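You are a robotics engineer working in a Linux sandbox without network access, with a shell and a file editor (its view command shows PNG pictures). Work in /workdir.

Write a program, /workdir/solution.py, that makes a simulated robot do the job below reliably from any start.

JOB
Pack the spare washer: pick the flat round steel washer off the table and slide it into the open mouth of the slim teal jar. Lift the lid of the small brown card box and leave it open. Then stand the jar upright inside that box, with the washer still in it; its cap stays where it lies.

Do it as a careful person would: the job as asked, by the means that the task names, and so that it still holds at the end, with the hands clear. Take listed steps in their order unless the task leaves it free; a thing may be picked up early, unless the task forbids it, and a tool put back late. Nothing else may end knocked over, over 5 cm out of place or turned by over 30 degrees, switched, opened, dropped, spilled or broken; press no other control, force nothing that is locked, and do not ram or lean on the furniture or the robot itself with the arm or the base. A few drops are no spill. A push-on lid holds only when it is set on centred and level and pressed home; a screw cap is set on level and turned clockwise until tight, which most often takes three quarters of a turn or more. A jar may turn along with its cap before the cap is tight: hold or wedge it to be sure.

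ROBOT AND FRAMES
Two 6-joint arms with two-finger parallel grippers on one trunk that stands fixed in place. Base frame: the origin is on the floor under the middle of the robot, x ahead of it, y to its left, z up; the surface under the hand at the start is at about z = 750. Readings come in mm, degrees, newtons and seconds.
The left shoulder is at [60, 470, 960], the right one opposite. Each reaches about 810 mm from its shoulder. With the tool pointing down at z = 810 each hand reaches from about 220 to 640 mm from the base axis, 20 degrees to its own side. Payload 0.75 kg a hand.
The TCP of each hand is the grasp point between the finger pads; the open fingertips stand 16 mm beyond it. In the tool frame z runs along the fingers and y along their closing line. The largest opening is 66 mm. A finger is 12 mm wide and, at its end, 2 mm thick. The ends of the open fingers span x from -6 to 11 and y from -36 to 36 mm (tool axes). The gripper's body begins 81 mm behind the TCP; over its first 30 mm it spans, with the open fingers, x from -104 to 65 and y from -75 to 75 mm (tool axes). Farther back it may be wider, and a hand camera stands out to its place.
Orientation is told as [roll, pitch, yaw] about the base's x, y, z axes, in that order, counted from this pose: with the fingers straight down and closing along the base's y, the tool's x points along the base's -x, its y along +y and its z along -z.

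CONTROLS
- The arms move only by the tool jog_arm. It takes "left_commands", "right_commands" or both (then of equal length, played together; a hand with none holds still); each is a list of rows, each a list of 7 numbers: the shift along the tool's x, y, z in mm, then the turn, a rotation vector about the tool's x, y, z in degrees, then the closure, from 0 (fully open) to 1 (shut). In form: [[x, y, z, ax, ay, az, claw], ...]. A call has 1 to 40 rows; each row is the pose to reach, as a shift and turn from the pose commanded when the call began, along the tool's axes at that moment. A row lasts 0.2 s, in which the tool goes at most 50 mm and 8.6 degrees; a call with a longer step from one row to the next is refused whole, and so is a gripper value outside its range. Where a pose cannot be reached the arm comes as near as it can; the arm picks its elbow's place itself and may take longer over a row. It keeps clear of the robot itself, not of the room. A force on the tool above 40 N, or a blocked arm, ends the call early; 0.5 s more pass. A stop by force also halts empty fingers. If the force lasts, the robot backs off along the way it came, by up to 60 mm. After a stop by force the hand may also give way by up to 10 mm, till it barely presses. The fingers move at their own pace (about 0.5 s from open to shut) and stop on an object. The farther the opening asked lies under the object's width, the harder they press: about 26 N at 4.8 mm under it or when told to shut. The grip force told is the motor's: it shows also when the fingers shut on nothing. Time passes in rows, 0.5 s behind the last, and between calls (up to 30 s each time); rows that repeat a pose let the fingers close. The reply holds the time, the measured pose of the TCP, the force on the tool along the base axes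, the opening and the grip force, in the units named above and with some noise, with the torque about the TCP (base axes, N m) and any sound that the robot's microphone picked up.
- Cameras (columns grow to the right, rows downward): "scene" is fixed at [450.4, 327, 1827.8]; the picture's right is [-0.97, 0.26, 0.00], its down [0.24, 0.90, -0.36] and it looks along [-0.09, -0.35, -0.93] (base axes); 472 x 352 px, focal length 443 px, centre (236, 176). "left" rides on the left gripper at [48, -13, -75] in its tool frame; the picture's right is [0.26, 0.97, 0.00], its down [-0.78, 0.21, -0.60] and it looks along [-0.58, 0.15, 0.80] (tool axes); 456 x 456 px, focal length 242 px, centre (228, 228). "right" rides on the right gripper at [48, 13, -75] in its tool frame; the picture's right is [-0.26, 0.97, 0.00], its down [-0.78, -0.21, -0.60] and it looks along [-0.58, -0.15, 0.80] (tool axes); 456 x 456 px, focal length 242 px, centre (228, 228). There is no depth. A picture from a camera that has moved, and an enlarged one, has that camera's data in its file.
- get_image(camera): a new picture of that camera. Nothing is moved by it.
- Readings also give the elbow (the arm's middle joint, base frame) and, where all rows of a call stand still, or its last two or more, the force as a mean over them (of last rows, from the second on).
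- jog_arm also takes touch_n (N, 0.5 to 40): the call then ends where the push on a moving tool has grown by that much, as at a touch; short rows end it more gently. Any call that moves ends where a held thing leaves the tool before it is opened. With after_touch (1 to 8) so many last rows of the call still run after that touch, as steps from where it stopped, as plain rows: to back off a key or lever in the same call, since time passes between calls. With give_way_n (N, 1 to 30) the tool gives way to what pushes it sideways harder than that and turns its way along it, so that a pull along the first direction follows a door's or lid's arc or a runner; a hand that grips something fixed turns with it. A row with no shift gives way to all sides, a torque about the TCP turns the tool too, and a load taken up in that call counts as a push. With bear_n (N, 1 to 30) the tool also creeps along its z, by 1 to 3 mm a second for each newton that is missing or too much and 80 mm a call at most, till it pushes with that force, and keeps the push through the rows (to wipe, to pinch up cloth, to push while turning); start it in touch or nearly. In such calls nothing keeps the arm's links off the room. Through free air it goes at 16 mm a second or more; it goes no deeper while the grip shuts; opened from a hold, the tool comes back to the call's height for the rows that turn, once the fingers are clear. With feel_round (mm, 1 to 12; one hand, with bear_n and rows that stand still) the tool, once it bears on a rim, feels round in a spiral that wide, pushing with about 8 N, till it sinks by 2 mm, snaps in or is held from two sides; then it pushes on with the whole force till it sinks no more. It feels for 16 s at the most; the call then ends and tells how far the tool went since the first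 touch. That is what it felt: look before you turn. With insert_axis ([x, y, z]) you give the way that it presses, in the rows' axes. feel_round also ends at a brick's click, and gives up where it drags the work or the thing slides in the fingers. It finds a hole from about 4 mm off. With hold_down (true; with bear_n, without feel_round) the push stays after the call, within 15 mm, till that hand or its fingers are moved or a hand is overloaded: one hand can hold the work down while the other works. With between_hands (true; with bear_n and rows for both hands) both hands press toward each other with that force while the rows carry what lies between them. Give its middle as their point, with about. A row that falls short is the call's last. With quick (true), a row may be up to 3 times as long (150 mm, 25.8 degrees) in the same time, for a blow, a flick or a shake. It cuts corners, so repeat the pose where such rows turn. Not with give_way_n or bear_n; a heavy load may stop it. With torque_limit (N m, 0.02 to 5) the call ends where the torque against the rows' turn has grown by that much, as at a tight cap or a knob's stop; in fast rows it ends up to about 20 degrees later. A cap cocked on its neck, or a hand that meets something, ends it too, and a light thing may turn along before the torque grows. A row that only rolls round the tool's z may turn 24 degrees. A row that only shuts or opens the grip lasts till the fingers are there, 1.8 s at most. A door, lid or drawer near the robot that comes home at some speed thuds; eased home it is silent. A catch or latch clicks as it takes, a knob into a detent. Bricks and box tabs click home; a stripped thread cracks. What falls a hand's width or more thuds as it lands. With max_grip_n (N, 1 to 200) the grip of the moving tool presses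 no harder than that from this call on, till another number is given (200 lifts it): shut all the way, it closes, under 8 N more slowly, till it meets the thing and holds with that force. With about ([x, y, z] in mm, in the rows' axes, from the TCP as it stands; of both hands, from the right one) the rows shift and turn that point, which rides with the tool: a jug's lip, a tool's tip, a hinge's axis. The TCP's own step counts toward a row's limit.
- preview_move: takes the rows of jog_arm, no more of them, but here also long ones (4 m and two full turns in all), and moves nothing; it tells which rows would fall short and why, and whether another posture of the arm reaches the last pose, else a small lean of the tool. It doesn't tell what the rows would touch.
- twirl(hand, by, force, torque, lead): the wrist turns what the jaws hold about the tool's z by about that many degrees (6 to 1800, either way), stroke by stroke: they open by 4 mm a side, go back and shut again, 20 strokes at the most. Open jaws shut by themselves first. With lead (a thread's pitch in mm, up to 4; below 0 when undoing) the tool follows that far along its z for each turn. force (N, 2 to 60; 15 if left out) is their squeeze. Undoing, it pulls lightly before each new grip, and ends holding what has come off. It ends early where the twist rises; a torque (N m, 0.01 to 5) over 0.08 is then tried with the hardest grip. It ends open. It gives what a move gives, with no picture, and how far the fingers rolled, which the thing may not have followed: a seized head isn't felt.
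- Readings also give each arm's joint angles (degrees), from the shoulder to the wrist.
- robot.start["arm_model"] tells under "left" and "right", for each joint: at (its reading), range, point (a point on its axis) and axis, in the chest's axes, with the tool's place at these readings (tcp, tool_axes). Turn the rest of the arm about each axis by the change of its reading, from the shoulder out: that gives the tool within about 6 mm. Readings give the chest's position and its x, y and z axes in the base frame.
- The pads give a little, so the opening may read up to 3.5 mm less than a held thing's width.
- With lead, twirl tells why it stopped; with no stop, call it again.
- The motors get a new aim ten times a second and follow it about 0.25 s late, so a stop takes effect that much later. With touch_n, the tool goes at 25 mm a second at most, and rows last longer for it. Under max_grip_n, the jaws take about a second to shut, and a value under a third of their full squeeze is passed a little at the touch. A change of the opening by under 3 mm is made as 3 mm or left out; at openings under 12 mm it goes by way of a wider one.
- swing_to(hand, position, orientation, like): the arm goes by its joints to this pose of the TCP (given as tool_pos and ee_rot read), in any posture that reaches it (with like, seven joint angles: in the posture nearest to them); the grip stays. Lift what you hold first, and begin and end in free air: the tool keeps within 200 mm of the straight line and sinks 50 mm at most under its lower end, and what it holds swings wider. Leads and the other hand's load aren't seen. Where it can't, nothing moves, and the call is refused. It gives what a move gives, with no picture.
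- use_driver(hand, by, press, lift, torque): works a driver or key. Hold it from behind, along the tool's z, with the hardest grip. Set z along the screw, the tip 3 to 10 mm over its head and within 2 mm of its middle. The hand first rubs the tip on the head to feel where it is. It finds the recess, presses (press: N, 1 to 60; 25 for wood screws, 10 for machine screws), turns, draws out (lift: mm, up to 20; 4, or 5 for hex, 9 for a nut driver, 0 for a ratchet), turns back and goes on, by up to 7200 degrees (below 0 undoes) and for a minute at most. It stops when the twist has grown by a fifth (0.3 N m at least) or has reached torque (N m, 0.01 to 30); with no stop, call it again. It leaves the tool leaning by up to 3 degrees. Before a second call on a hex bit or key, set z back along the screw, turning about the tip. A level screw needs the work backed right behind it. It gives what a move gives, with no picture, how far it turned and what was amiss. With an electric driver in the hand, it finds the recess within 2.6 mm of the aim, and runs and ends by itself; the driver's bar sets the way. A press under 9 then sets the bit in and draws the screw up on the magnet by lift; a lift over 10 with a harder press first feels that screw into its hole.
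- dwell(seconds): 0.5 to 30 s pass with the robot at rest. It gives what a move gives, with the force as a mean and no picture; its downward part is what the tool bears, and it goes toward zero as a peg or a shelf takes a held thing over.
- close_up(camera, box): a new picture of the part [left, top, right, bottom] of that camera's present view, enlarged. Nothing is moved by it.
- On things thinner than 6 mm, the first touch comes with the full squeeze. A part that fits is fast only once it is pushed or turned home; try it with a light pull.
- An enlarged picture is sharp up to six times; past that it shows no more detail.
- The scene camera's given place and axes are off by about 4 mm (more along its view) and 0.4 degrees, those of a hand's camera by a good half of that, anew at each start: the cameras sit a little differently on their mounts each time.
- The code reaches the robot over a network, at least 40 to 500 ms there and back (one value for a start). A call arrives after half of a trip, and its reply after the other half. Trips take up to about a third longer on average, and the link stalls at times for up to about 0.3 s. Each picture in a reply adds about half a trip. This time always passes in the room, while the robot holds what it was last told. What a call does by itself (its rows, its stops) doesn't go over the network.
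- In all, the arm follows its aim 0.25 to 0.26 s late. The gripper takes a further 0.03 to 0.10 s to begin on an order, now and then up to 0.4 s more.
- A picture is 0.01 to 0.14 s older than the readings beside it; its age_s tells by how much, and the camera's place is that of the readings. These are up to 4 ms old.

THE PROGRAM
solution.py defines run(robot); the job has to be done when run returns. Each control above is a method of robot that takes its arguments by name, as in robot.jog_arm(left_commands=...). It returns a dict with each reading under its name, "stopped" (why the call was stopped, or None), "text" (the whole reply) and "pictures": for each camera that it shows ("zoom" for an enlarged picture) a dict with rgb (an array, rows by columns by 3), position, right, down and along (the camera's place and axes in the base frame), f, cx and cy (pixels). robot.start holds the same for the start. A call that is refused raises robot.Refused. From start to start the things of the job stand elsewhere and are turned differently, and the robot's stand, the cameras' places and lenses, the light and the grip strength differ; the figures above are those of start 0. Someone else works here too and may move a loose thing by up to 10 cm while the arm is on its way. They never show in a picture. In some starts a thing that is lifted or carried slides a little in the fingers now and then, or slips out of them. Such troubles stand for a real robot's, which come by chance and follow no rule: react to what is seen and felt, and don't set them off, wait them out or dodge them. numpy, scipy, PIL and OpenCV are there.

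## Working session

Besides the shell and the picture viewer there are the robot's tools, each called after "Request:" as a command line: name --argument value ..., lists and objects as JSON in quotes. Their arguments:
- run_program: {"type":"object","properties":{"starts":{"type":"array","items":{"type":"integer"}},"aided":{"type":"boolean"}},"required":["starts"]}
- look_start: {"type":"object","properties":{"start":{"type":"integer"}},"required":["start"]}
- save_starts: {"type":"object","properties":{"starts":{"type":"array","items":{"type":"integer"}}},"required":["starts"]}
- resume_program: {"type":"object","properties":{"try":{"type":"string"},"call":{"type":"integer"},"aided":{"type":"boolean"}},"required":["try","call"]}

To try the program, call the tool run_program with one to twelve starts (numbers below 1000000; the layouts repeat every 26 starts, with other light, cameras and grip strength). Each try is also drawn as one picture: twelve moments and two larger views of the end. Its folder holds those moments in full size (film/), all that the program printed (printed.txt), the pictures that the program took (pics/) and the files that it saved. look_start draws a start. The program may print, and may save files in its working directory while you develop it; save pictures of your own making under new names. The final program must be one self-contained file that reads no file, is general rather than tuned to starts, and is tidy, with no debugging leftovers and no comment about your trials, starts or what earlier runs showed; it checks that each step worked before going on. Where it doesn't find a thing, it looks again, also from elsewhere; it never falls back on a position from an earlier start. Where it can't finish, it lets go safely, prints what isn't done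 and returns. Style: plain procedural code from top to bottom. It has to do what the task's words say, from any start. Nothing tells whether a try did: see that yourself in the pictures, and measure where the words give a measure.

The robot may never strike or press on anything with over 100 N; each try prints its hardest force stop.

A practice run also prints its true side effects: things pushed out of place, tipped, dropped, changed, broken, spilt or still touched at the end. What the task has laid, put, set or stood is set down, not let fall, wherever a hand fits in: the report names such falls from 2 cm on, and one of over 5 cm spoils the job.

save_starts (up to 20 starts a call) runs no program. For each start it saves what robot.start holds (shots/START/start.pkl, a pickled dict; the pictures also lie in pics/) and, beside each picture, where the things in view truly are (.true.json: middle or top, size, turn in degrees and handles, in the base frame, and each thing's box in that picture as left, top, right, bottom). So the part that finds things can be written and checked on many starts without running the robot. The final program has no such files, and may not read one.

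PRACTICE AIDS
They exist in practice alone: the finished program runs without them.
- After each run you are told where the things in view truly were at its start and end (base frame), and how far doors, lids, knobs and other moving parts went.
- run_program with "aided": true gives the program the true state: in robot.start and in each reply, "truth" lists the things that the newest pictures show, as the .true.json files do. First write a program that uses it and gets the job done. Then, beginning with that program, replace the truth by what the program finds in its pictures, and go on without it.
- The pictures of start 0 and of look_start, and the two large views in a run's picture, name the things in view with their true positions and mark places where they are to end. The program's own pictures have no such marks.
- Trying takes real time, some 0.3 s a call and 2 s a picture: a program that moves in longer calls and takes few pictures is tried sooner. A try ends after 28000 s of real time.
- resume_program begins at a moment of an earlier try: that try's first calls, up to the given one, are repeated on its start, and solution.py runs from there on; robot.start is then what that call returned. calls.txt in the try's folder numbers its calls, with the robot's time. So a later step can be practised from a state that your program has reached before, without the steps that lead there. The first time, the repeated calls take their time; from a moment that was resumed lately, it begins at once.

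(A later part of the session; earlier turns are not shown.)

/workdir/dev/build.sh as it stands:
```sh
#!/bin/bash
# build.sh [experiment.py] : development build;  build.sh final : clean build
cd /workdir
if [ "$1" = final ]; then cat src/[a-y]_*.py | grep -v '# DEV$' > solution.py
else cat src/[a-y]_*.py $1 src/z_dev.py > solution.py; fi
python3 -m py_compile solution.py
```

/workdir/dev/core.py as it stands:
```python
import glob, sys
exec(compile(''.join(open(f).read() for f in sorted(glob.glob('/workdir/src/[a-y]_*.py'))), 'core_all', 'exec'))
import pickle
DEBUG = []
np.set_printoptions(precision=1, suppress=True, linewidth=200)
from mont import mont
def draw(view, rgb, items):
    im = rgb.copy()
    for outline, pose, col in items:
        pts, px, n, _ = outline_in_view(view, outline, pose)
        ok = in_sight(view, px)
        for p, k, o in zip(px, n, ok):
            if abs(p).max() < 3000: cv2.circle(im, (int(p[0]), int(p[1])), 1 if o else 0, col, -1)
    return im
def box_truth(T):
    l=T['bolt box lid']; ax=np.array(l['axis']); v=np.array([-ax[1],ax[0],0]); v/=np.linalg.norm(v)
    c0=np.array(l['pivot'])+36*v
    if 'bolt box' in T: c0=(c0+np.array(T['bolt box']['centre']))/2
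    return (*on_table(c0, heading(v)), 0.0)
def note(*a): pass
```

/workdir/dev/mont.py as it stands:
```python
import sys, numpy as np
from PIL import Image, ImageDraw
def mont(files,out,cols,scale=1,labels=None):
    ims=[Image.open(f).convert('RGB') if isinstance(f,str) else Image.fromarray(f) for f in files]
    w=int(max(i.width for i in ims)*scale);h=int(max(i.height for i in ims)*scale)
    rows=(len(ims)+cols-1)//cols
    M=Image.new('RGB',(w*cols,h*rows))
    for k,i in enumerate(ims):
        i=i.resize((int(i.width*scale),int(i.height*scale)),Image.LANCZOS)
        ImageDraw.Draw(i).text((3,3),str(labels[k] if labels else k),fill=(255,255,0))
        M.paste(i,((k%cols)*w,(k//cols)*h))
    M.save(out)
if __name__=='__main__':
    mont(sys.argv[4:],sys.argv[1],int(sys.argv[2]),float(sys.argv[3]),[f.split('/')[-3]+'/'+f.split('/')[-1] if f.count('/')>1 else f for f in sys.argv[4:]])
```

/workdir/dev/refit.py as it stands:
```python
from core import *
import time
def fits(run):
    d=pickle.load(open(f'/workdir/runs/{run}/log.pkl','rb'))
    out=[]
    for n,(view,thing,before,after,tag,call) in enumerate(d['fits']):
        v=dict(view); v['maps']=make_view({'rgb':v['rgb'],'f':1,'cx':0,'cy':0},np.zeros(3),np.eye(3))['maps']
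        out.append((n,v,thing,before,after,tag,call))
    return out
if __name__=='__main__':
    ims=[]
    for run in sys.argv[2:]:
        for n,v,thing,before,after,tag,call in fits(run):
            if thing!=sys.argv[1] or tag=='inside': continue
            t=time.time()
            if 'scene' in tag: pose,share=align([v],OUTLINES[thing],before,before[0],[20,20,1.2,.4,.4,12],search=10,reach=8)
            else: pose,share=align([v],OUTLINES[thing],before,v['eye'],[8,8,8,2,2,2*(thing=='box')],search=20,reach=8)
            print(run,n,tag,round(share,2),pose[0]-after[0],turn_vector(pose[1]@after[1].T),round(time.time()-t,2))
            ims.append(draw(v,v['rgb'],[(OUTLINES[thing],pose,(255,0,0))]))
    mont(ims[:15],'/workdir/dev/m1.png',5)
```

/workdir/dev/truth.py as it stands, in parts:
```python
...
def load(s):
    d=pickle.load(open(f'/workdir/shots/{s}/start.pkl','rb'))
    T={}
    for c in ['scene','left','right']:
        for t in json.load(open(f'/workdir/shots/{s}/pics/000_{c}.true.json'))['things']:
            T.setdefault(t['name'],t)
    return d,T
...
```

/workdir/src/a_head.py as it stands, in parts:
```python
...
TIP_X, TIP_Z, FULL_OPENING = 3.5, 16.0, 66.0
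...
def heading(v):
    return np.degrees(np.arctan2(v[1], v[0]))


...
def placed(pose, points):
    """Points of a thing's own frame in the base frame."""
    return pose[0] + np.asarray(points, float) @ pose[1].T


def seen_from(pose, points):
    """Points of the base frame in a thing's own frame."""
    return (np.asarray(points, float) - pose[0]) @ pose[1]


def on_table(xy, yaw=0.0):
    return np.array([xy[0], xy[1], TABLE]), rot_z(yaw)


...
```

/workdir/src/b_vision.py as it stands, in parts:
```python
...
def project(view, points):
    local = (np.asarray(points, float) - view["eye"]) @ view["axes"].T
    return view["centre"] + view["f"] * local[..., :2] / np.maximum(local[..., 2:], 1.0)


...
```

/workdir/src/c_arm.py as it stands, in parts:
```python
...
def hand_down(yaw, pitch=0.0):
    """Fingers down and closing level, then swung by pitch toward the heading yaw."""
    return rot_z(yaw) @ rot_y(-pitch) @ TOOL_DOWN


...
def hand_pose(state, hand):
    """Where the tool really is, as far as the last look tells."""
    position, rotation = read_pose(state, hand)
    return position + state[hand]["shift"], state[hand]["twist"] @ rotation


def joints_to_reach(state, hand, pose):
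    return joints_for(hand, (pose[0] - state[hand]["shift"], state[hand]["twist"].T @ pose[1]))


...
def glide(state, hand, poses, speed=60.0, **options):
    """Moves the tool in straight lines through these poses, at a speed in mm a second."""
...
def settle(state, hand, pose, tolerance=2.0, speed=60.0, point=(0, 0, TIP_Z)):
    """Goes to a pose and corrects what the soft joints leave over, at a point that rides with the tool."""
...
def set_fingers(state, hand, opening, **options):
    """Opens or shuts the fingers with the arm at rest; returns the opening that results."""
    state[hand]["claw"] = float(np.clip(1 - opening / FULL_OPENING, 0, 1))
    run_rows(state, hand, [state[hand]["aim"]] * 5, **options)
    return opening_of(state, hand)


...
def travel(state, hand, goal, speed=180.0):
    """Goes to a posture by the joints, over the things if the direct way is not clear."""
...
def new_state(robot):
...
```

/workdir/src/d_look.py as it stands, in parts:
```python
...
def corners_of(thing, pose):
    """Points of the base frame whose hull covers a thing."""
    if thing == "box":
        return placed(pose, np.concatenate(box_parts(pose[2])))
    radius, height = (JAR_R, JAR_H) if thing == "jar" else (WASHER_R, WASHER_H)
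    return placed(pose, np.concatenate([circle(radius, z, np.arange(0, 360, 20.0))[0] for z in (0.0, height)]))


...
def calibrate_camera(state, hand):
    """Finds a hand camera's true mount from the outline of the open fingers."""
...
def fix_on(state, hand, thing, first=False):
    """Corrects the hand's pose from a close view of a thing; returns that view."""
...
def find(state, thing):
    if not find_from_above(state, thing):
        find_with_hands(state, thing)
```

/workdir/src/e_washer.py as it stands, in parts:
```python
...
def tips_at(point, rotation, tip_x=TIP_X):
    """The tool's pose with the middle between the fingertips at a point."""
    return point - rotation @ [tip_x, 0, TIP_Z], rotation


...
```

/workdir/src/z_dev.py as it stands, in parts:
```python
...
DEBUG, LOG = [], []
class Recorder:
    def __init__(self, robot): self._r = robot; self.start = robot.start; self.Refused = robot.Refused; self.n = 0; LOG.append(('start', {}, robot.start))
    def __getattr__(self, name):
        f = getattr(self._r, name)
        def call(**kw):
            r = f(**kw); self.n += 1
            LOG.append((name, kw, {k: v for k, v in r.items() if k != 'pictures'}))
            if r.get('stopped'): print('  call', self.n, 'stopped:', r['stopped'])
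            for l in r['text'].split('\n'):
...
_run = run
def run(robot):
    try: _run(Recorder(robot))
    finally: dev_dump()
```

View /workdir/dev/m1.png

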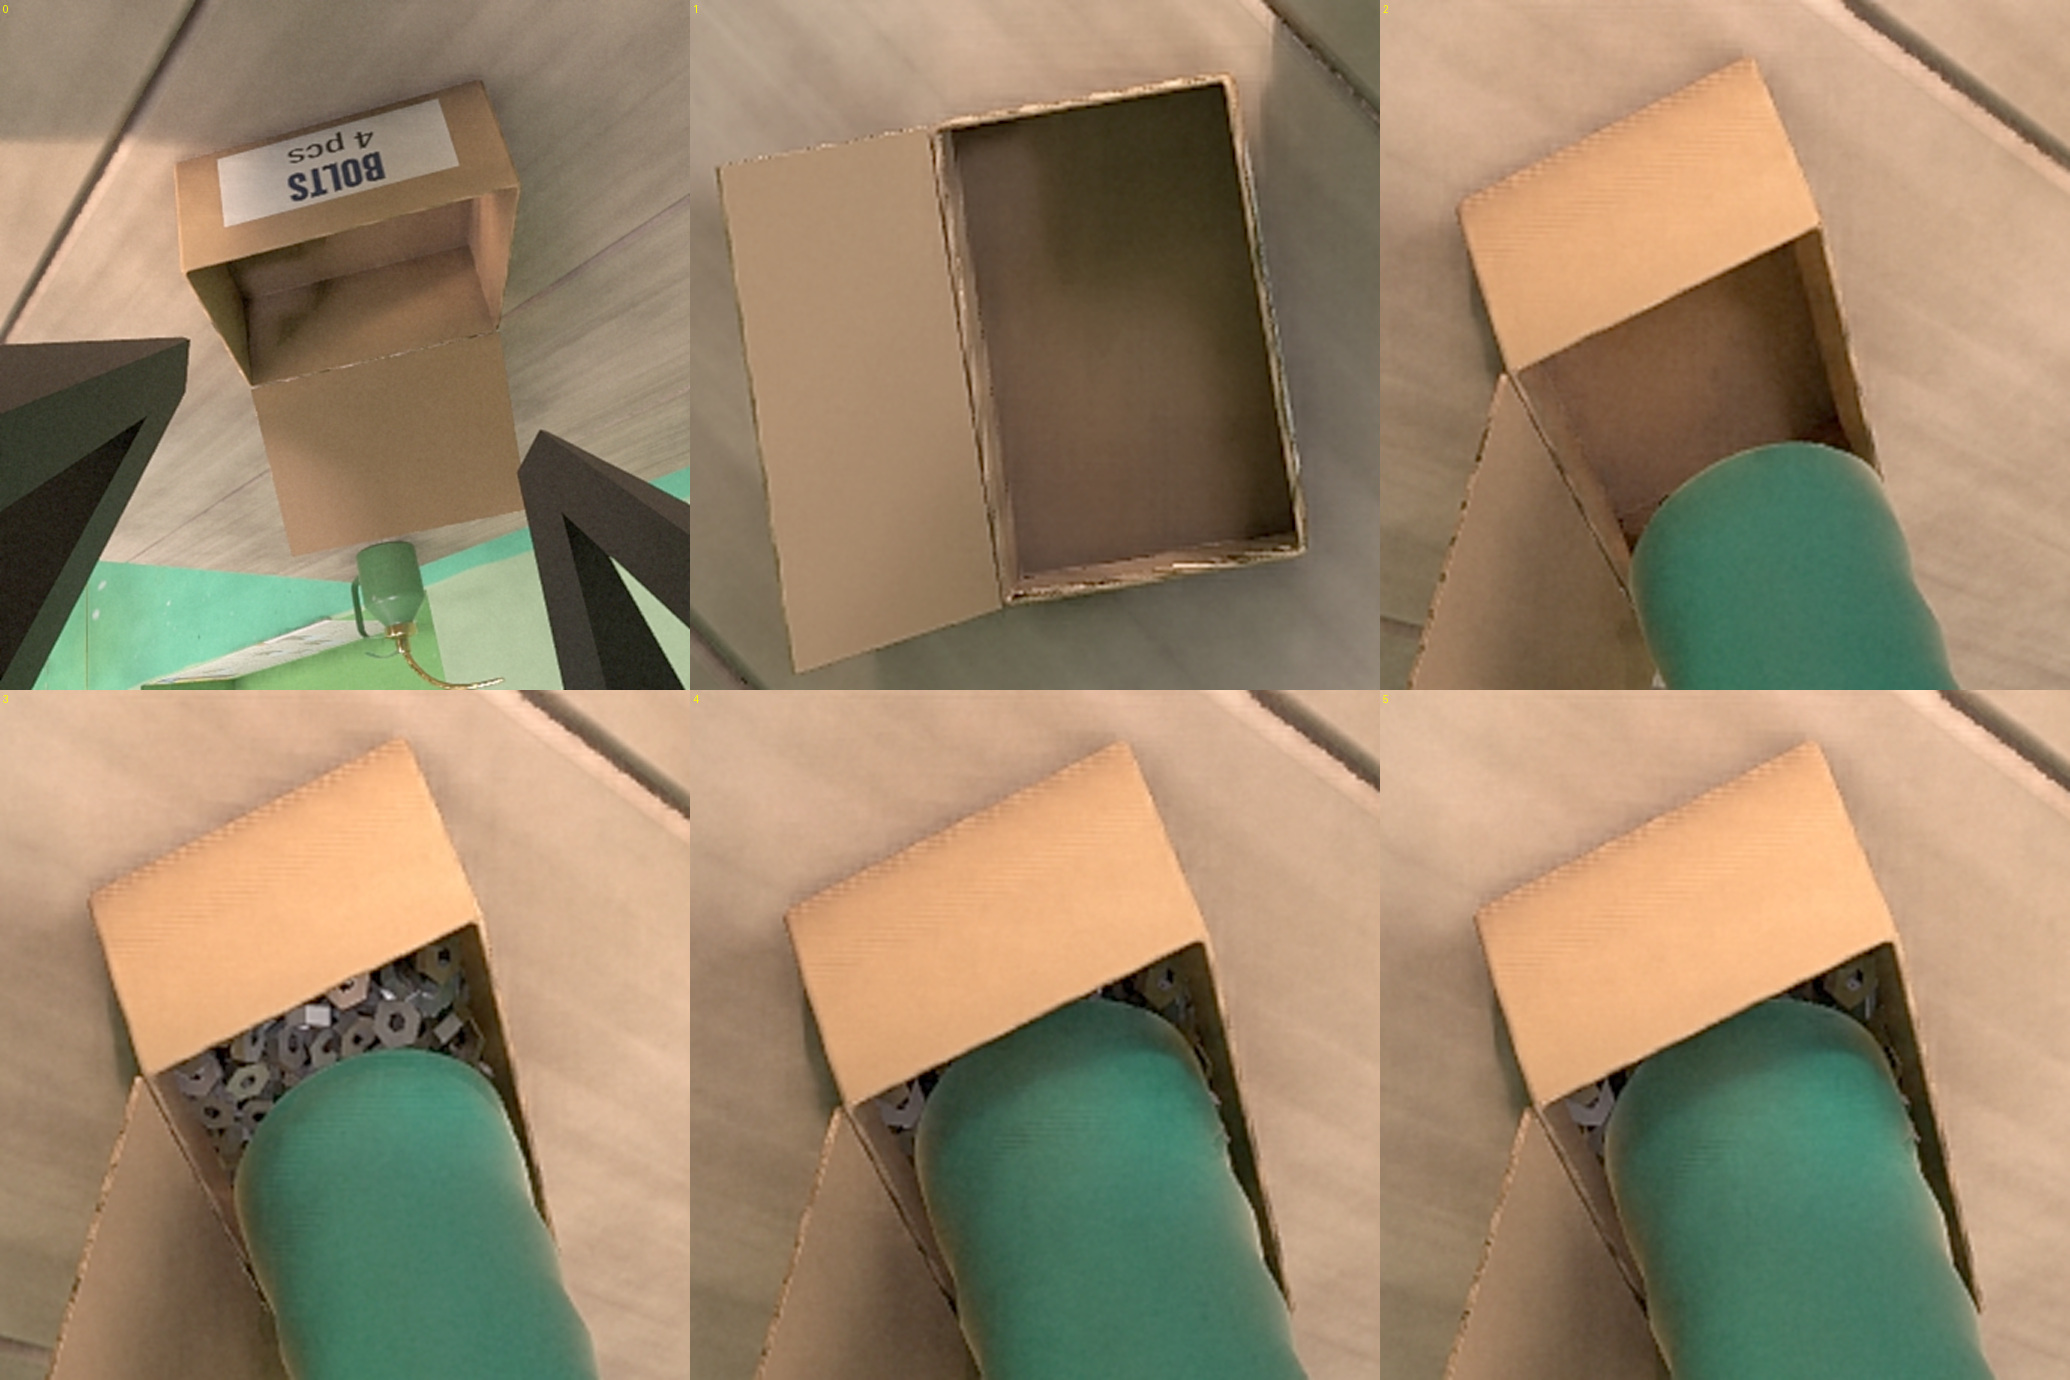

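```bash
cd /workdir/dev && python3 - <<'EOF'
from refit import *
ims=[];lab=[]
for run in ('015_start10','015_start3'):
    for n,v,thing,before,after,tag,call in fits(run):
        if tag=='watch' and thing=='box':
            px=project(v,corners_of('box',(*after[:2],0.0))); c=(px.min(0)+px.max(0))/2; h=np.ptp(px,axis=0).max()*.62
            M=np.array([[190/h,0,190-c[0]*190/h],[0,190/h,190-c[1]*190/h]])
            ims.append((255*(cv2.warpAffine(v['rgb'],M,(380,380),flags=cv2.INTER_CUBIC)/255.)**.7).astype(np.uint8)); lab.append(f'{run} c{call}')
mont(ims,'m1.png',6,1,lab)
d=pickle.load(open('/workdir/runs/015_start10/log.pkl','rb'))
for i in (84,86,88,90): print(d['log'][i][2]['text'][:1500]); print()
EOF
sed -n 25,100p ../runs/015_start3/printed.txt | cut -c1-170
```

```text
time_s: 171.4
left_tool_pos: [567.7, 186.5, 1008.0]
left_ee_rot: [1.0, -34.2, -31.6]
left_contact_force: [0.3, 0.7, 5.3]
left_wrist_torque: [0.03, 0.21, -0.01]
left_opening: 55.0
left_grip_force: 28.4
left_joint angles: [29.0, 22.9, 0.0, 74.8, 0.7, 48.1, -2.6]
left_elbow: [210.0, 387.0, 1213.0]
right_tool_pos: [453.2, -0.5, 1024.2]
right_ee_rot: [8.3, -36.2, 46.9]
right_contact_force: [-12.3, -14.4, -3.2]
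right_wrist_torque: [-0.32, 0.3, 0.03]
right_opening: 65.9
right_grip_force: 0.1
right_joint angles: [47.4, 28.4, 0.0, 63.8, 10.2, 52.0, -5.9]
right_elbow: [192.0, -325.9, 1195.9]
left joints allow a turn about the tool's z of: [170.0, -170.0]
chest position: [0.1, -0.0, 960.1]
chest axes: [[1.0, 0.0, 0.0], [0.0, 1.0, 0.0], [0.0, 0.0, 1.0]]

time_s: 174.5
left_tool_pos: [567.6, 189.1, 1005.0]
left_ee_rot: [1.1, -33.7, -31.6]
left_contact_force: [-0.7, 0.7, 4.0]
left_wrist_torque: [-0.05, 0.22, 0.01]
left_opening: 55.0
left_grip_force: 28.6
left_joint angles: [28.8, 23.0, 0.0, 75.0, 0.5, 48.3, -2.7]
left_elbow: [210.9, 387.1, 1213.0]
right_tool_pos: [453.2, -0.5, 1024.2]
right_ee_rot: [8.3, -36.2, 46.9]
right_contact_force: [-13.8, -14.2, -3.6]
right_wrist_torque: [-0.31, 0.26, 0.04]
right_opening: 65.9
right_grip_force: 0.0
right_joint angles: [47.4, 28.4, 0.0, 63.8, 10.2, 52.0, -5.9]
right_elbow: [192.0, -325.9, 1195.9]
left joints allow a turn about the tool's z of: [170.0, -170.0]
chest position: [0.1, -0.0, 960.1]
chest axes: [[1.0, 0.0, 0.0], [0.0, 1.0, 0.0], [0.0, 0.0, 1.0]]

time_s: 177.1
left_tool_pos: [569.2, 189.5, 989.9]
left_ee_rot: [2.0, -34.6, -32.5]
left_contact_force: [4.1, -2.5, 7.1]
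left_wrist_torque: [0.12, 0.47, -0.03]
left_opening: 55.0
left_grip_force: 28.6
left_joint angles: [28.8, 23.3, 0.0, 77.7, 0.1, 44.3, -3.1]
left_elbow: [212.0, 385.9, 1212.1]
right_tool_pos: [453.2, -0.5, 1024.2]
right_ee_rot: [8.3, -36.2, 46.9]
right_contact_force: [-13.0, -14.7, -4.2]
right_wrist_torque: [-0.32, 0.27, 0.06]
right_opening: 65.9
right_grip_force: 0.0
right_joint angles: [47.4, 28.4, 0.0, 63.8, 10.2, 52.0, -5.9]
right_elbow: [192.0, -325.9, 1195.9]
left joints allow a turn about the tool's z of: [170.0, -170.0]
chest position: [0.1, -0.0, 960.1]
chest axes: [[1.0, 0.0, 0.0], [0.0, 1.0, 0.0], [0.0, 0.0, 1.0]]

time_s: 180.2
left_tool_pos: [570.8, 186.9, 967.3]
left_ee_rot: [3.0, -36.8, -33.0]
left_contact_force: [13.3, -6.9, 13.4]
left_wrist_torque: [0.12, 0.5, 0.03]
left_opening: 55.4
left_grip_force: 28.7
left_joint angles: [29.3, 23.9, 0.0, 82.2, -1.3, 37.1, -1.9]
left_elbow: [214.0, 383.9, 1209.9]
right_tool_pos: [453.2, -0.5, 1024.2]
right_ee_rot: [8.3, -36.2, 46.9]
right_contact_force: [-13.3, -14.9, -3.2]
right_wrist_torque: [-0.27, 0.24, 0.04]
right_opening: 65.9
right_grip_force: 0.1
right_joint angles: [47.4, 28.4, 0.0, 63.8, 10.2, 52.0, -5.9]
right_elbow: [192.0, -325.9, 1195.9]
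left joints allow a turn about the tool's z of: [170.0, -170.0]
chest position: [-0.1, -0.0, 960.1]
chest axes: [[1.0, 0.0, 0.0002], [0.0, 1.0, 0.0001], [-0.0002, -0.0001, 1.0]]

      settle left [-5.4  4.8  0. ] -> [ 0.1  1.4 -1.5] [-0.  -0.   0.1]
11 c40 fix left jar 0.97 [-0.3 -0.3  0.2] [ 0. -0.  0.]
12 c41 inside jar 0 [0. 0. 0.] [0. 0. 0.]
washer on floor 0.838254 3.471559
13 c45 search scene jar 1.0 [ 2.1  4.4 -0.3] [-0.2 -0.2 -0. ]
14 c47 search scene box 0.82 [-6.6  2.   0.3] [-0.1 -0.1 20.1] -0.0
15 c49 front box 0.77 [12.2  9.5 -0.3] [ 0.5  4.  -1.8] -0.0
16 c49 front box 0.92 [3.6 7.  5.1] [ 2.8 -1.4 -1.5] -0.0
label 0.030064312741160393 0.48606663942337036
hook (np.float64(1.0290654556919188), 'left', [0, 42, 0, -1]) 1.0
17 c51 fix left box 1.0 [-12.2  -2.6  -8.2] [ 0.3  2.1 -0.6] 0.0
      settle left [ 29.2 -11.8 -71.3] -> [0.5 2.  0.7] [-0.  -0.  -0.1]
18 c53 fix left box 0.99 [-1.4  0.6  0.3] [-0.5  0.8  0.1] 0.0
      settle left [  0.4   3.3 -33.6] -> [-1.4 -0.3 -0.6] [-0.2  0.5  0. ]
      settle left [-1.4 -0.3 -0.6] -> [ 0.5 -1.   1.6] [-0.  -0.1  0. ]
19 c56 fix left box 0.99 [-0.5  0.4 -0.6] [0.  0.2 0.1] 0.0
      settle left [11.6  3.4  1.1] -> [0.7 0.6 1.2] [-0.3 -0.   0.3]
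20 c61 lid box 0.84 [ 7.9 -3.5  2. ] [-0.4 -1.7 -0.7] 114.1
21 c65 search scene box 0.8 [  4.4 -15.4   0.1] [0.2 0.  0.3] 118.1
22 c67 search scene jar 1.0 [ 2.1  4.4 -0.3] [-0.2 -0.2 -0. ]
grip left 35 1.5
23 c69 fix left jar 0.87 [11.5 -0.1  7.1] [-0.2 -1.5  0. ]
      settle left [ 27.2 -20.3 -45.1] -> [ 2.8 -0.4  1. ] [-0.1 -0.2  0.4]
      settle left [ 2.8 -0.4  1. ] -> [ 0.5 -1.1  0.3] [-0.2  0.2  0.2]
24 c72 fix left jar 0.71 [-1.1  1.8  1.3] [ 0.2 -0.  -0. ]
      settle left [ 18.3 -17.6 -40.2] -> [-0.4  0.5 -1.3] [ 0.2  0.4 -0.2]
25 c74 fix left jar 0.72 [0.4 0.8 0.2] [ 0.  -0.2  0. ]
jar opening 54.9
26 c78 watch box 0.84 [ 8.2 -0.2 -0.5] [ 0.5  1.8 -1.6] 115.1
27 c78 watch jar 0.69 [-1.5 -1.7 -0.9] [-0.3 -2.2 -0. ]
   foot [136.8  34.8  27.9] tilt [ 1.8 -1.2] true centre [134.1  35.5 127. ] foot [134.1  35.5  33. ] z [779.0, 974.0] tilt 0 lid 118.5
28 c81 watch box 0.93 [ 0.1 -0.3  0.4] [-0.2 -0.7 -0.6] 116.2
29 c81 watch jar 0.85 [3.8 7.1 0.7] [0.9 0.3 0. ]
   foot [ 3.  -5.2 69.5] tilt [-0.2  1. ] true centre [  3.5   0.9 168. ] foot [ 7.6  0.4 74. ] z [818.0, 1017.0] tilt 2 lid 118.5
      settle left [  4.6  -3.8 -12.5] -> [-2.4 -0.6 -1.3] [-0.1  0.2  0.1]
      settle left [-2.4 -0.6 -1.3] -> [ 1.9 -1.1  2. ] [-0.3 -0.4  0.1]
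      settle left [ 1.9 -1.1  2. ] -> [0.8 1.5 0.2] [ 0.2 -0.3 -0. ]
      settle left [0.8 1.5 0.2] -> [-0.7 -0.3 -0.2] [ 0.1 -0.1  0.1]
30 c86 watch box 0.93 [ 0.2 -0.1 -0. ] [-0.1 -0.5 -0.2] 117.2
31 c86 watch jar 0.79 [ 0.5  0.3 -1.2] [ 0.2  0.6 -0. ]
   foot [-1.3 -0.2 56. ] tilt [-0.6  0.3] true centre [ -0.5   4.4 155. ] foot [ 4.3  5.9 62. ] z [806.0, 1004.0] tilt 2 lid 118.5
      settle left [-1.2 -0.6  1. ] -> [-1.2 -0.3  1. ] [-0.1 -0.7  0.1]
      settle left [-1.2 -0.3  1. ] -> [1.8 0.2 1.1] [-0.  -1.2  0.2]
      settle left [1.8 0.2 1.1] -> [-1.9 -0.2 -1.2] [-0.1 -0.8  0.3]
      settle left [-1.9 -0.2 -1.2] -> [ 0.8 -3.1  1.5] [-0.6 -1.2  0.4]
      settle left [ 0.8 -3.1  1.5] -> [1.2 0.7 0.5] [-0.6 -1.1  0.5]
32 c92 watch box 0.94 [ 0.1  0.  -0. ] [ 0.  -0.2 -0.1] 117.9
33 c92 watch jar 0.79 [-0.3 -0.1  0.4] [-0.   0.3  0. ]
   foot [ 1.7  0.3 57. ] tilt [-1.1  1. ] true centre [  2.    5.6 156. ] foot [ 6.5  6.2 62. ] z [807.0, 1005.0] tilt 3 lid 118.5
      settle left [1.6 0.8 0. ] -> [-0.9  2.4 -0.7] [-0.1 -1.1  0.3]
      settle left [-0.9  2.4 -0.7] -> [-0.8 -0.1 -0.6] [ 0.  -1.2 -0.2]
      settle left [-0.8 -0.1 -0.6] -> [ 3.  -0.4  2.5] [ 0.1 -1.8 -0. ]
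      settle left [ 3.  -0.4  2.5] -> [-0.2  0.3 -1.2] [ 0.4 -1.4 -0.1]
34 c97 watch box 0.93 [ 0.1  0.1 -0. ] [ 0.  -0.1 -0. ] 118.2
35 c97 watch jar 0.82 [ 0.3  0.2 -0.1] [-0.  0.  0.]
   foot [-0.5  0.2 58.1] tilt [-1.5  0.1] true centre [ -0.5   4.4 157. ] foot [ 4.3  5.9 64. ] z [808.0, 1006.0] tilt 3 lid 118.5
36 c98 watch box 0.94 [ 0.  -0.1  0.1] [ 0.  -0.1  0. ] 118.4
37 c98 watch jar 0.84 [ 0.1  0.1 -0. ] [ 0.  0. -0.]
   foot [-0.6  0.2 58.1] tilt [-1.6  0.1] true centre [ -0.5   4.4 157. ] foot [ 4.3  5.9 64. ] z [808.0, 1006.0] tilt 3 lid 118.5
38 c99 watch box 0.93 [ 0.  0. -0.] [-0. -0.  0.] 118.5
39 c99 watch jar 0.83 [-0.  -0.1  0.1] [-0.  0. -0.]
   foot [-0.6  0.2 58.2] tilt [-1.6  0.1] true centre [ -0.5   4.4 157. ] foot [ 4.3  5.9 64. ] z [808.0, 1006.0] tilt 3 lid 118.5
40 c100 watch box 0.92 [0. 0. 0.] [ 0. -0. -0.] 118.5
41 c100 watch jar 0.84 [ 0.3  0.4 -0.2] [ 0.1 -0.1 -0. ]
   foot [-1.  0. 58.] tilt [-1.5  0.2] true centre [ -0.5   4.4 157. ] foot [ 4.3  5.9 64. ] z [808.0, 1006.0] tilt 3 lid 118.5
42 c102 watch box 0.92 [ 0.2  0.3 -0.2] [ 0.1 -0.1  0. ] 118.6
43 c102 watch jar 0.75 [-1.5 -2.7 -0.2] [-0.4  0.4 -0. ]
   foot [ 0.4  3.3 48.2] tilt [-0.1 -0.5] true centre [  3.    5.3 147. ] foot [ 4.   8.1 53. ] z [798.0, 996.0] tilt 2 lid 118.5
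      settle left [ 1.1  3.7 -4.6] -> [0.9 1.5 1.2] [ 0.1 -0.3  0.1]
      settle left [0.9 1.5 1.2] -> [ 1.5 -1.2  2. ] [-0.2 -0.5  0.2]
      settle left [ 1.5 -1.2  2. ] -> [-0.1 -2.  -0.4] [-0.3 -0.3  0.3]
      settle left [-0.1 -2.  -0.4] -> [ 0.3 -1.   0.5] [-0.3 -0.4  0.2]
      settle left [ 0.3 -1.   0.5] -> [-1.4  2.2 -0.2] [ 0.2 -0.1 -0. ]
44 c109 watch box 0.92 [-0.1 -0.1  0.1] [ 0. -0. -0.] 118.6
45 c109 watch jar 0.84 [ 0.7  1.5 -0. ] [-0.  0. -0.]
   foot [-1.7  1.4 57.1] tilt [-0.2 -0.1] true centre [  0.8   5.  156. ] foot [ 3.7  7.2 63. ] z [808.0, 1005.0] tilt 2 lid 118.5
```

View /workdir/dev/m1.png

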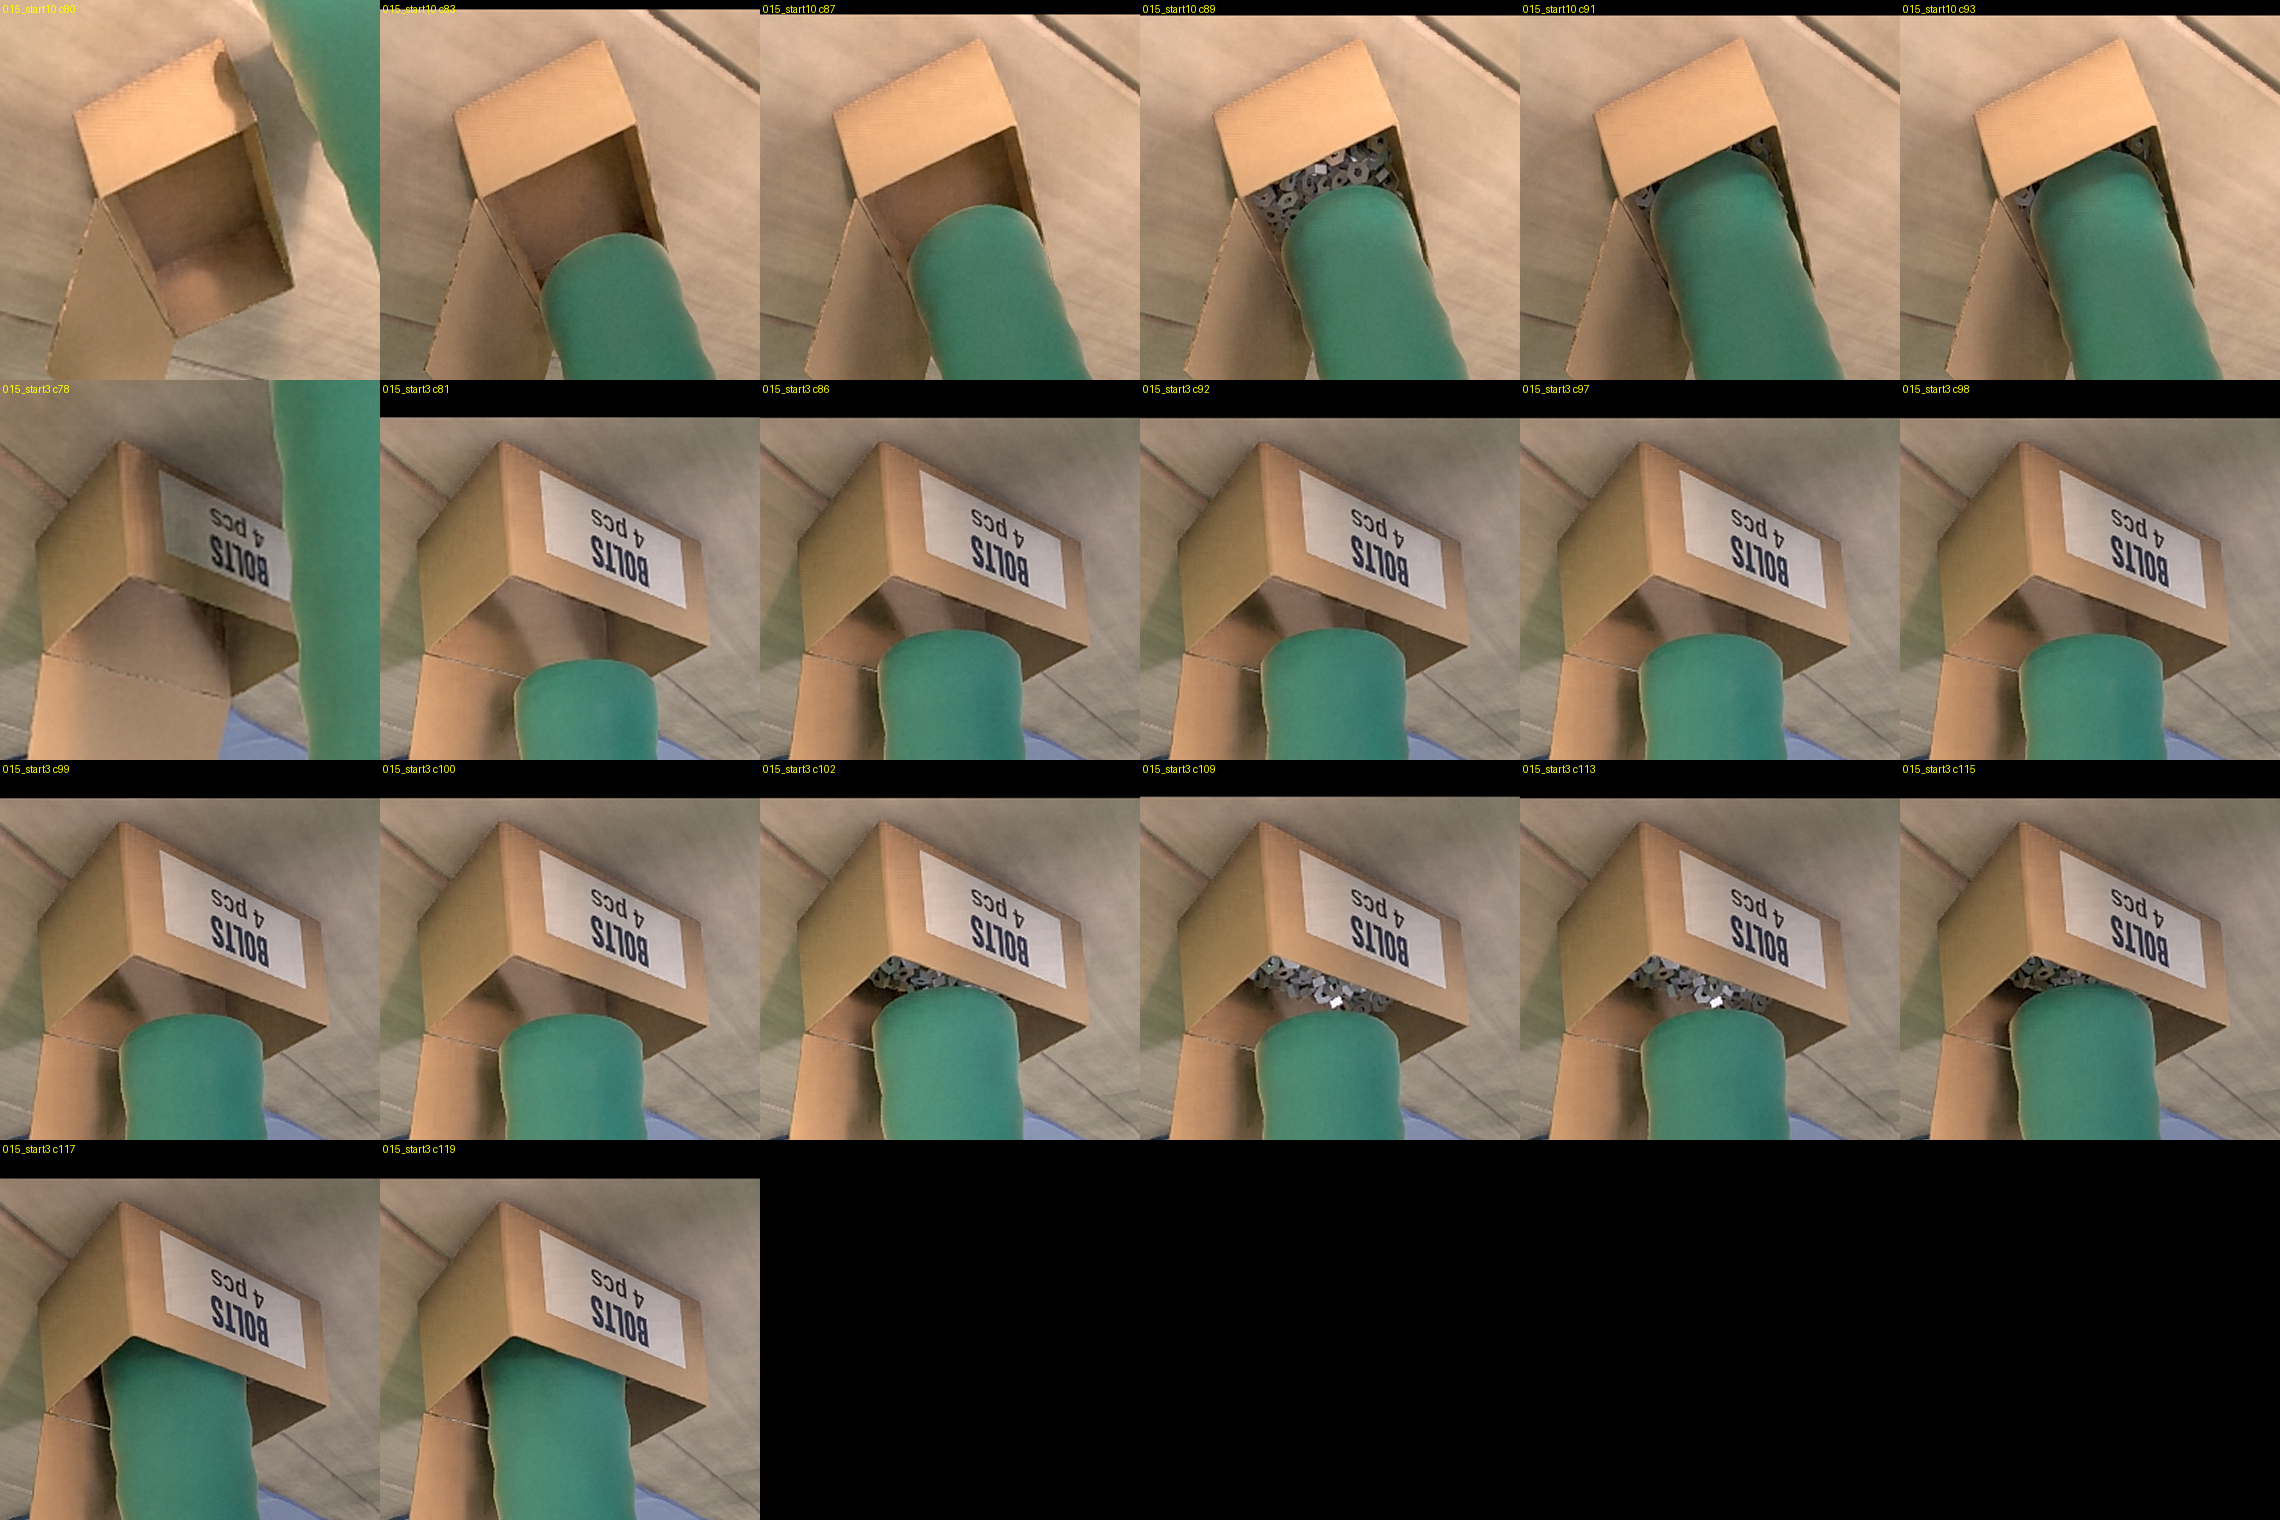

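```bash
cd /workdir && sed -n 55,68p runs/015_start10/calls.txt | cut -c1-150; python3 - <<'EOF'
p='src/z_dev.py'; s=open(p).read()
s=s.replace('''self.n = 0; LOG.append(('start', {}, robot.start))
''','''self.n = 0; LOG.append(('start', {}, robot.start))
    def complete(self):
        if len(self.start.get('pictures') or {}) < 3 or 'left_tool_pos' not in self.start:
            self.start = dict(self._r.dwell(seconds=0.5))
            self.start['pictures'] = {c: self._r.get_image(camera=c)['pictures'][c] for c in ('scene', 'left', 'right')}
        return self
''').replace("_run(Recorder(robot))","_run(Recorder(robot).complete())")
open(p,'w').write(s)
EOF
cat > dev/x4.py <<'EOF'
def run(robot):
    state = new_state(robot)
    calibrate_camera(state, 'left')
    state['box'] = (*on_table([569, 192], 144), 121.0)
    find(state, 'box'); find(state, 'jar')
    h = 'left'
    rotation = hand_down(heading(state['box'][1][:, 0]) + 180, 0)
    def over(y, z): return tips_at(placed(state['box'], [10, y, z]), rotation)
    travel(state, h, joints_to_reach(state, h, over(0, 150)))
    fix_on(state, h, 'box', first=True)
    set_fingers(state, h, 10)
    for y in (0, -30, 30):
        settle(state, h, over(y, 70), 3); fix_on(state, h, 'box')
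        for z in (55, 45, 35, 25, 15, 8, 0):
            glide(state, h, [over(y, z)], 20)
            try: fix_on(state, h, 'box')
            except Trouble: pass
            print('probe', y, z, seen_from(state['box'], placed(hand_pose(state, h), [TIP_X, 0, TIP_Z])), state['readings']['left_contact_force'])
            if seen_from(state['box'], placed(hand_pose(state, h), [TIP_X, 0, TIP_Z]))[2] > z + 9: break
        glide(state, h, [over(y, 70)], 40)
EOF
dev/build.sh dev/x4.py
```

```text
55 98.6 s jog_arm
56 107.5 s jog_arm
57 110.8 s jog_arm
58 115.3 s jog_arm
59 115.8 s close_up
60 118.6 s jog_arm
61 121.8 s jog_arm
62 122.2 s get_image
63 122.9 s close_up
64 124.0 s get_image
65 124.9 s close_up
66 128.4 s jog_arm
67 128.8 s close_up
68 131.0 s jog_arm
```

Request:
resume_program --try "015_start10" --call 61 --aided true

```text
start 10: the program ran to its end; ended at 212 s after 65 calls; force stops 0; side effects: none; picture: runs/016_start10/film.png
truly, at the start (base frame, mm): washer middle [476.0, -170.0, 751.0], turned 74.0 degrees; teal jar top [327.0, 74.0, 754.0], turned 55.0 degrees; bolt box lid middle [566.0, 194.0, 801.0], turned to -0.0 degrees (shut 0.0, open 130.0); teal ribbed jar middle [327.0, 74.0, 847.0], turned 55.0 degrees; spares box top [569.0, 192.0, 754.0], turned -125.0 degrees
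truly, at the end (base frame, mm): teal jar top [327.0, 74.0, 754.0], turned 55.0 degrees; bolt box lid middle [620.0, 156.0, 834.0], turned to 121.8 degrees (shut 0.0, open 130.0); teal ribbed jar middle [327.0, 74.0, 847.0], turned 55.0 degrees; spares box top [573.0, 190.0, 754.0], turned -126.0 degrees; bolt box middle [573.0, 190.0, 775.0], turned -126.0 degrees; teal ribbed jar cap middle [700.0, 50.0, 760.0], turned -90.0 degrees
truly, parts that move: bolt box lid turns from 0 (shut) to 130 (open) degrees: -0 at the start, -0 to 121.8 on the way, 121.8 at the end
6 fix left box 0.68 [ 0.8 -0.   0. ] [-0.3  0.1 -0.6] 119.6
probe 0 45 [12.2  0.2 41.4] [-7.6, 4.9, 3.8]
 6 c18 fix left box 0.75 [-1.  -0.7  0.2] [0.6 0.3 0.6] 119.6
probe 0 35 [ 9.2 -2.6 34.6] [-19.5, 10.0, 3.4]
 7 c20 fix left box 0.68 [-0.2 -0.2 -0.1] [ 0. -0.  0.] 119.8
probe 0 25 [ 9.9 -0.  24.4] [-25.2, 13.5, 2.7]
 8 c22 fix left box 0.7 [-0.3 -0.3  0.2] [ 0.2 -0.   0. ] 120.0
probe 0 15 [10.6  0.4 14.4] [-4.2, 2.6, 5.0]
 9 c24 fix left box 0.66 [0.1 0.2 0.1] [ 0.1 -0.   0. ] 119.7
probe 0 8 [ 9.8 -0.1 10.1] [7.0, -3.4, 4.0]
10 c26 fix left box 0.57 [ 2.3 -1.3 -0.1] [ 0.4 -0.   0.1] 119.7
probe 0 0 [8.5 0.1 4.3] [-26.5, 15.2, 7.9]
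      settle left [17.9 23.8  0.2] -> [ 1.4 -0.2  4.9] [-0.4 -0.5  0.1]
11 c29 fix left box 0.91 [ 2.9 -2.1 -0.9] [ 0.2 -0.4 -0.4] 119.2
12 c31 fix left box 0.83 [0.4 0.7 0.6] [ 0.   0.3 -0.1] 119.2
probe -30 55 [  9.5 -30.2  53.7] [-20.6, 10.5, 2.9]
13 c33 fix left box 0.7 [-0.1 -0.2 -0.1] [-0.2  0.1  0. ] 119.7
probe -30 45 [ 10.3 -29.8  44.1] [-5.2, 1.7, 3.6]
14 c35 fix left box 0.52 [ 0.7  1.  -1.9] [ 0.3 -0.4 -0.5] 119.2
probe -30 35 [  9.5 -31.2  36.1] [4.9, -2.8, 5.1]
15 c37 fix left box 0.44 [-0.2  1.  -0.2] [ 0.1  0.1 -0.1] 119.7
probe -30 25 [ 10.5 -30.4  25.5] [3.1, -0.4, 4.7]
16 c39 fix left box 0.39 [-0.   0.1  0. ] [-0.1  0.1 -0. ] 119.7
probe -30 15 [  9.2 -29.7  15. ] [3.1, -0.8, 4.2]
17 c41 fix left box 0.39 [0.6 1.9 0.1] [-0.1  0.2 -0.2] 119.7
probe -30 8 [  9.3 -30.3   9.6] [5.4, -2.6, 5.0]
18 c43 fix left box 0.37 [1.4 3.7 0.3] [-0.3  0.4 -0.4] 119.7
probe -30 0 [  8.9 -30.4   4.4] [22.2, -10.0, 12.2]
      settle left [-33.9 -49.8   0.3] -> [-1.3  0.5 -1.4] [ 0.2  0.4 -0.1]
19 c46 fix left box 0.73 [3.5 3.4 0.5] [-0.3 -0.3 -1.6] 120.0
20 c48 fix left box 0.52 [ 0.3 -0.4 -0.7] [ 0.4 -0.3 -1. ] 120.0
probe 30 55 [13.1 30.2 47. ] [11.6, -6.6, 4.7]
21 c50 fix left box 0.47 [-1.3  0.2 -1.4] [ 0.4  0.2 -1. ] 120.1
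probe 30 45 [13.6 30.1 41.3] [-20.4, 11.2, 1.8]
22 c52 fix left box 0.53 [ 0.3 -0.2 -1.1] [ 0.6 -0.2 -0.9] 120.0
probe 30 35 [ 7.2 29.6 37.1] [9.0, -5.2, 4.5]
23 c54 fix left box 0.4 [ 0.2 -0.7 -1.1] [ 1.2 -0.3 -0.6] 120.0
probe 30 25 [ 8.  30.3 26.9] [7.1, -3.6, 5.0]
24 c56 fix left box 0.33 [ 0.9 -1.8 -1.3] [ 0.9 -0.2 -0.3] 119.4
probe 30 15 [11.  28.9 14.2] [-15.2, 7.7, 4.0]
25 c58 fix left box 0.33 [-0.7 -5.7 -1.6] [ 0.  -0.4 -0.6] 120.0
probe 30 8 [12.4 30.8  6.7] [-23.8, 14.2, 4.7]
26 c60 fix left box 0.38 [-2.5 -2.  -0.5] [-1.  -0.4  0.9] 119.8
probe 30 0 [10.2 30.4  4.4] [-25.4, 14.0, 9.2]
```

```bash
cd /workdir && python3 dev/mont.py dev/m2.png 4 1 runs/016_start10/fit_{02,04,07,10,11,18,19,26}.jpg; ls runs/015_start10/film runs/015_start10/pics | tail -60
```

```text
195_zoom.json
195_zoom.png
196_zoom.json
196_zoom.png
197_zoom.json
197_zoom.png
200_right.json
200_right.png
204_right.json
204_right.png
207_right.json
207_right.png
208_zoom.json
208_zoom.png
212_right.json
212_right.png
213_zoom.json
213_zoom.png
216_right.json
216_right.png
217_zoom.json
217_zoom.png
218_zoom.json
218_zoom.png
221_scene.json
221_scene.png
222_zoom.json
222_zoom.png
223_zoom.json
223_zoom.png
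224_scene.json
224_scene.png
225_zoom.json
225_zoom.png
226_zoom.json
226_zoom.png
228_right.json
228_right.png
229_zoom.json
229_zoom.png
230_zoom.json
230_zoom.png
231_zoom.json
231_zoom.png
234_right.json
234_right.png
238_right.json
238_right.png
241_right.json
241_right.png
242_zoom.json
242_zoom.png
245_right.json
245_right.png
246_zoom.json
246_zoom.png
250_right.json
250_right.png
251_zoom.json
251_zoom.png
```

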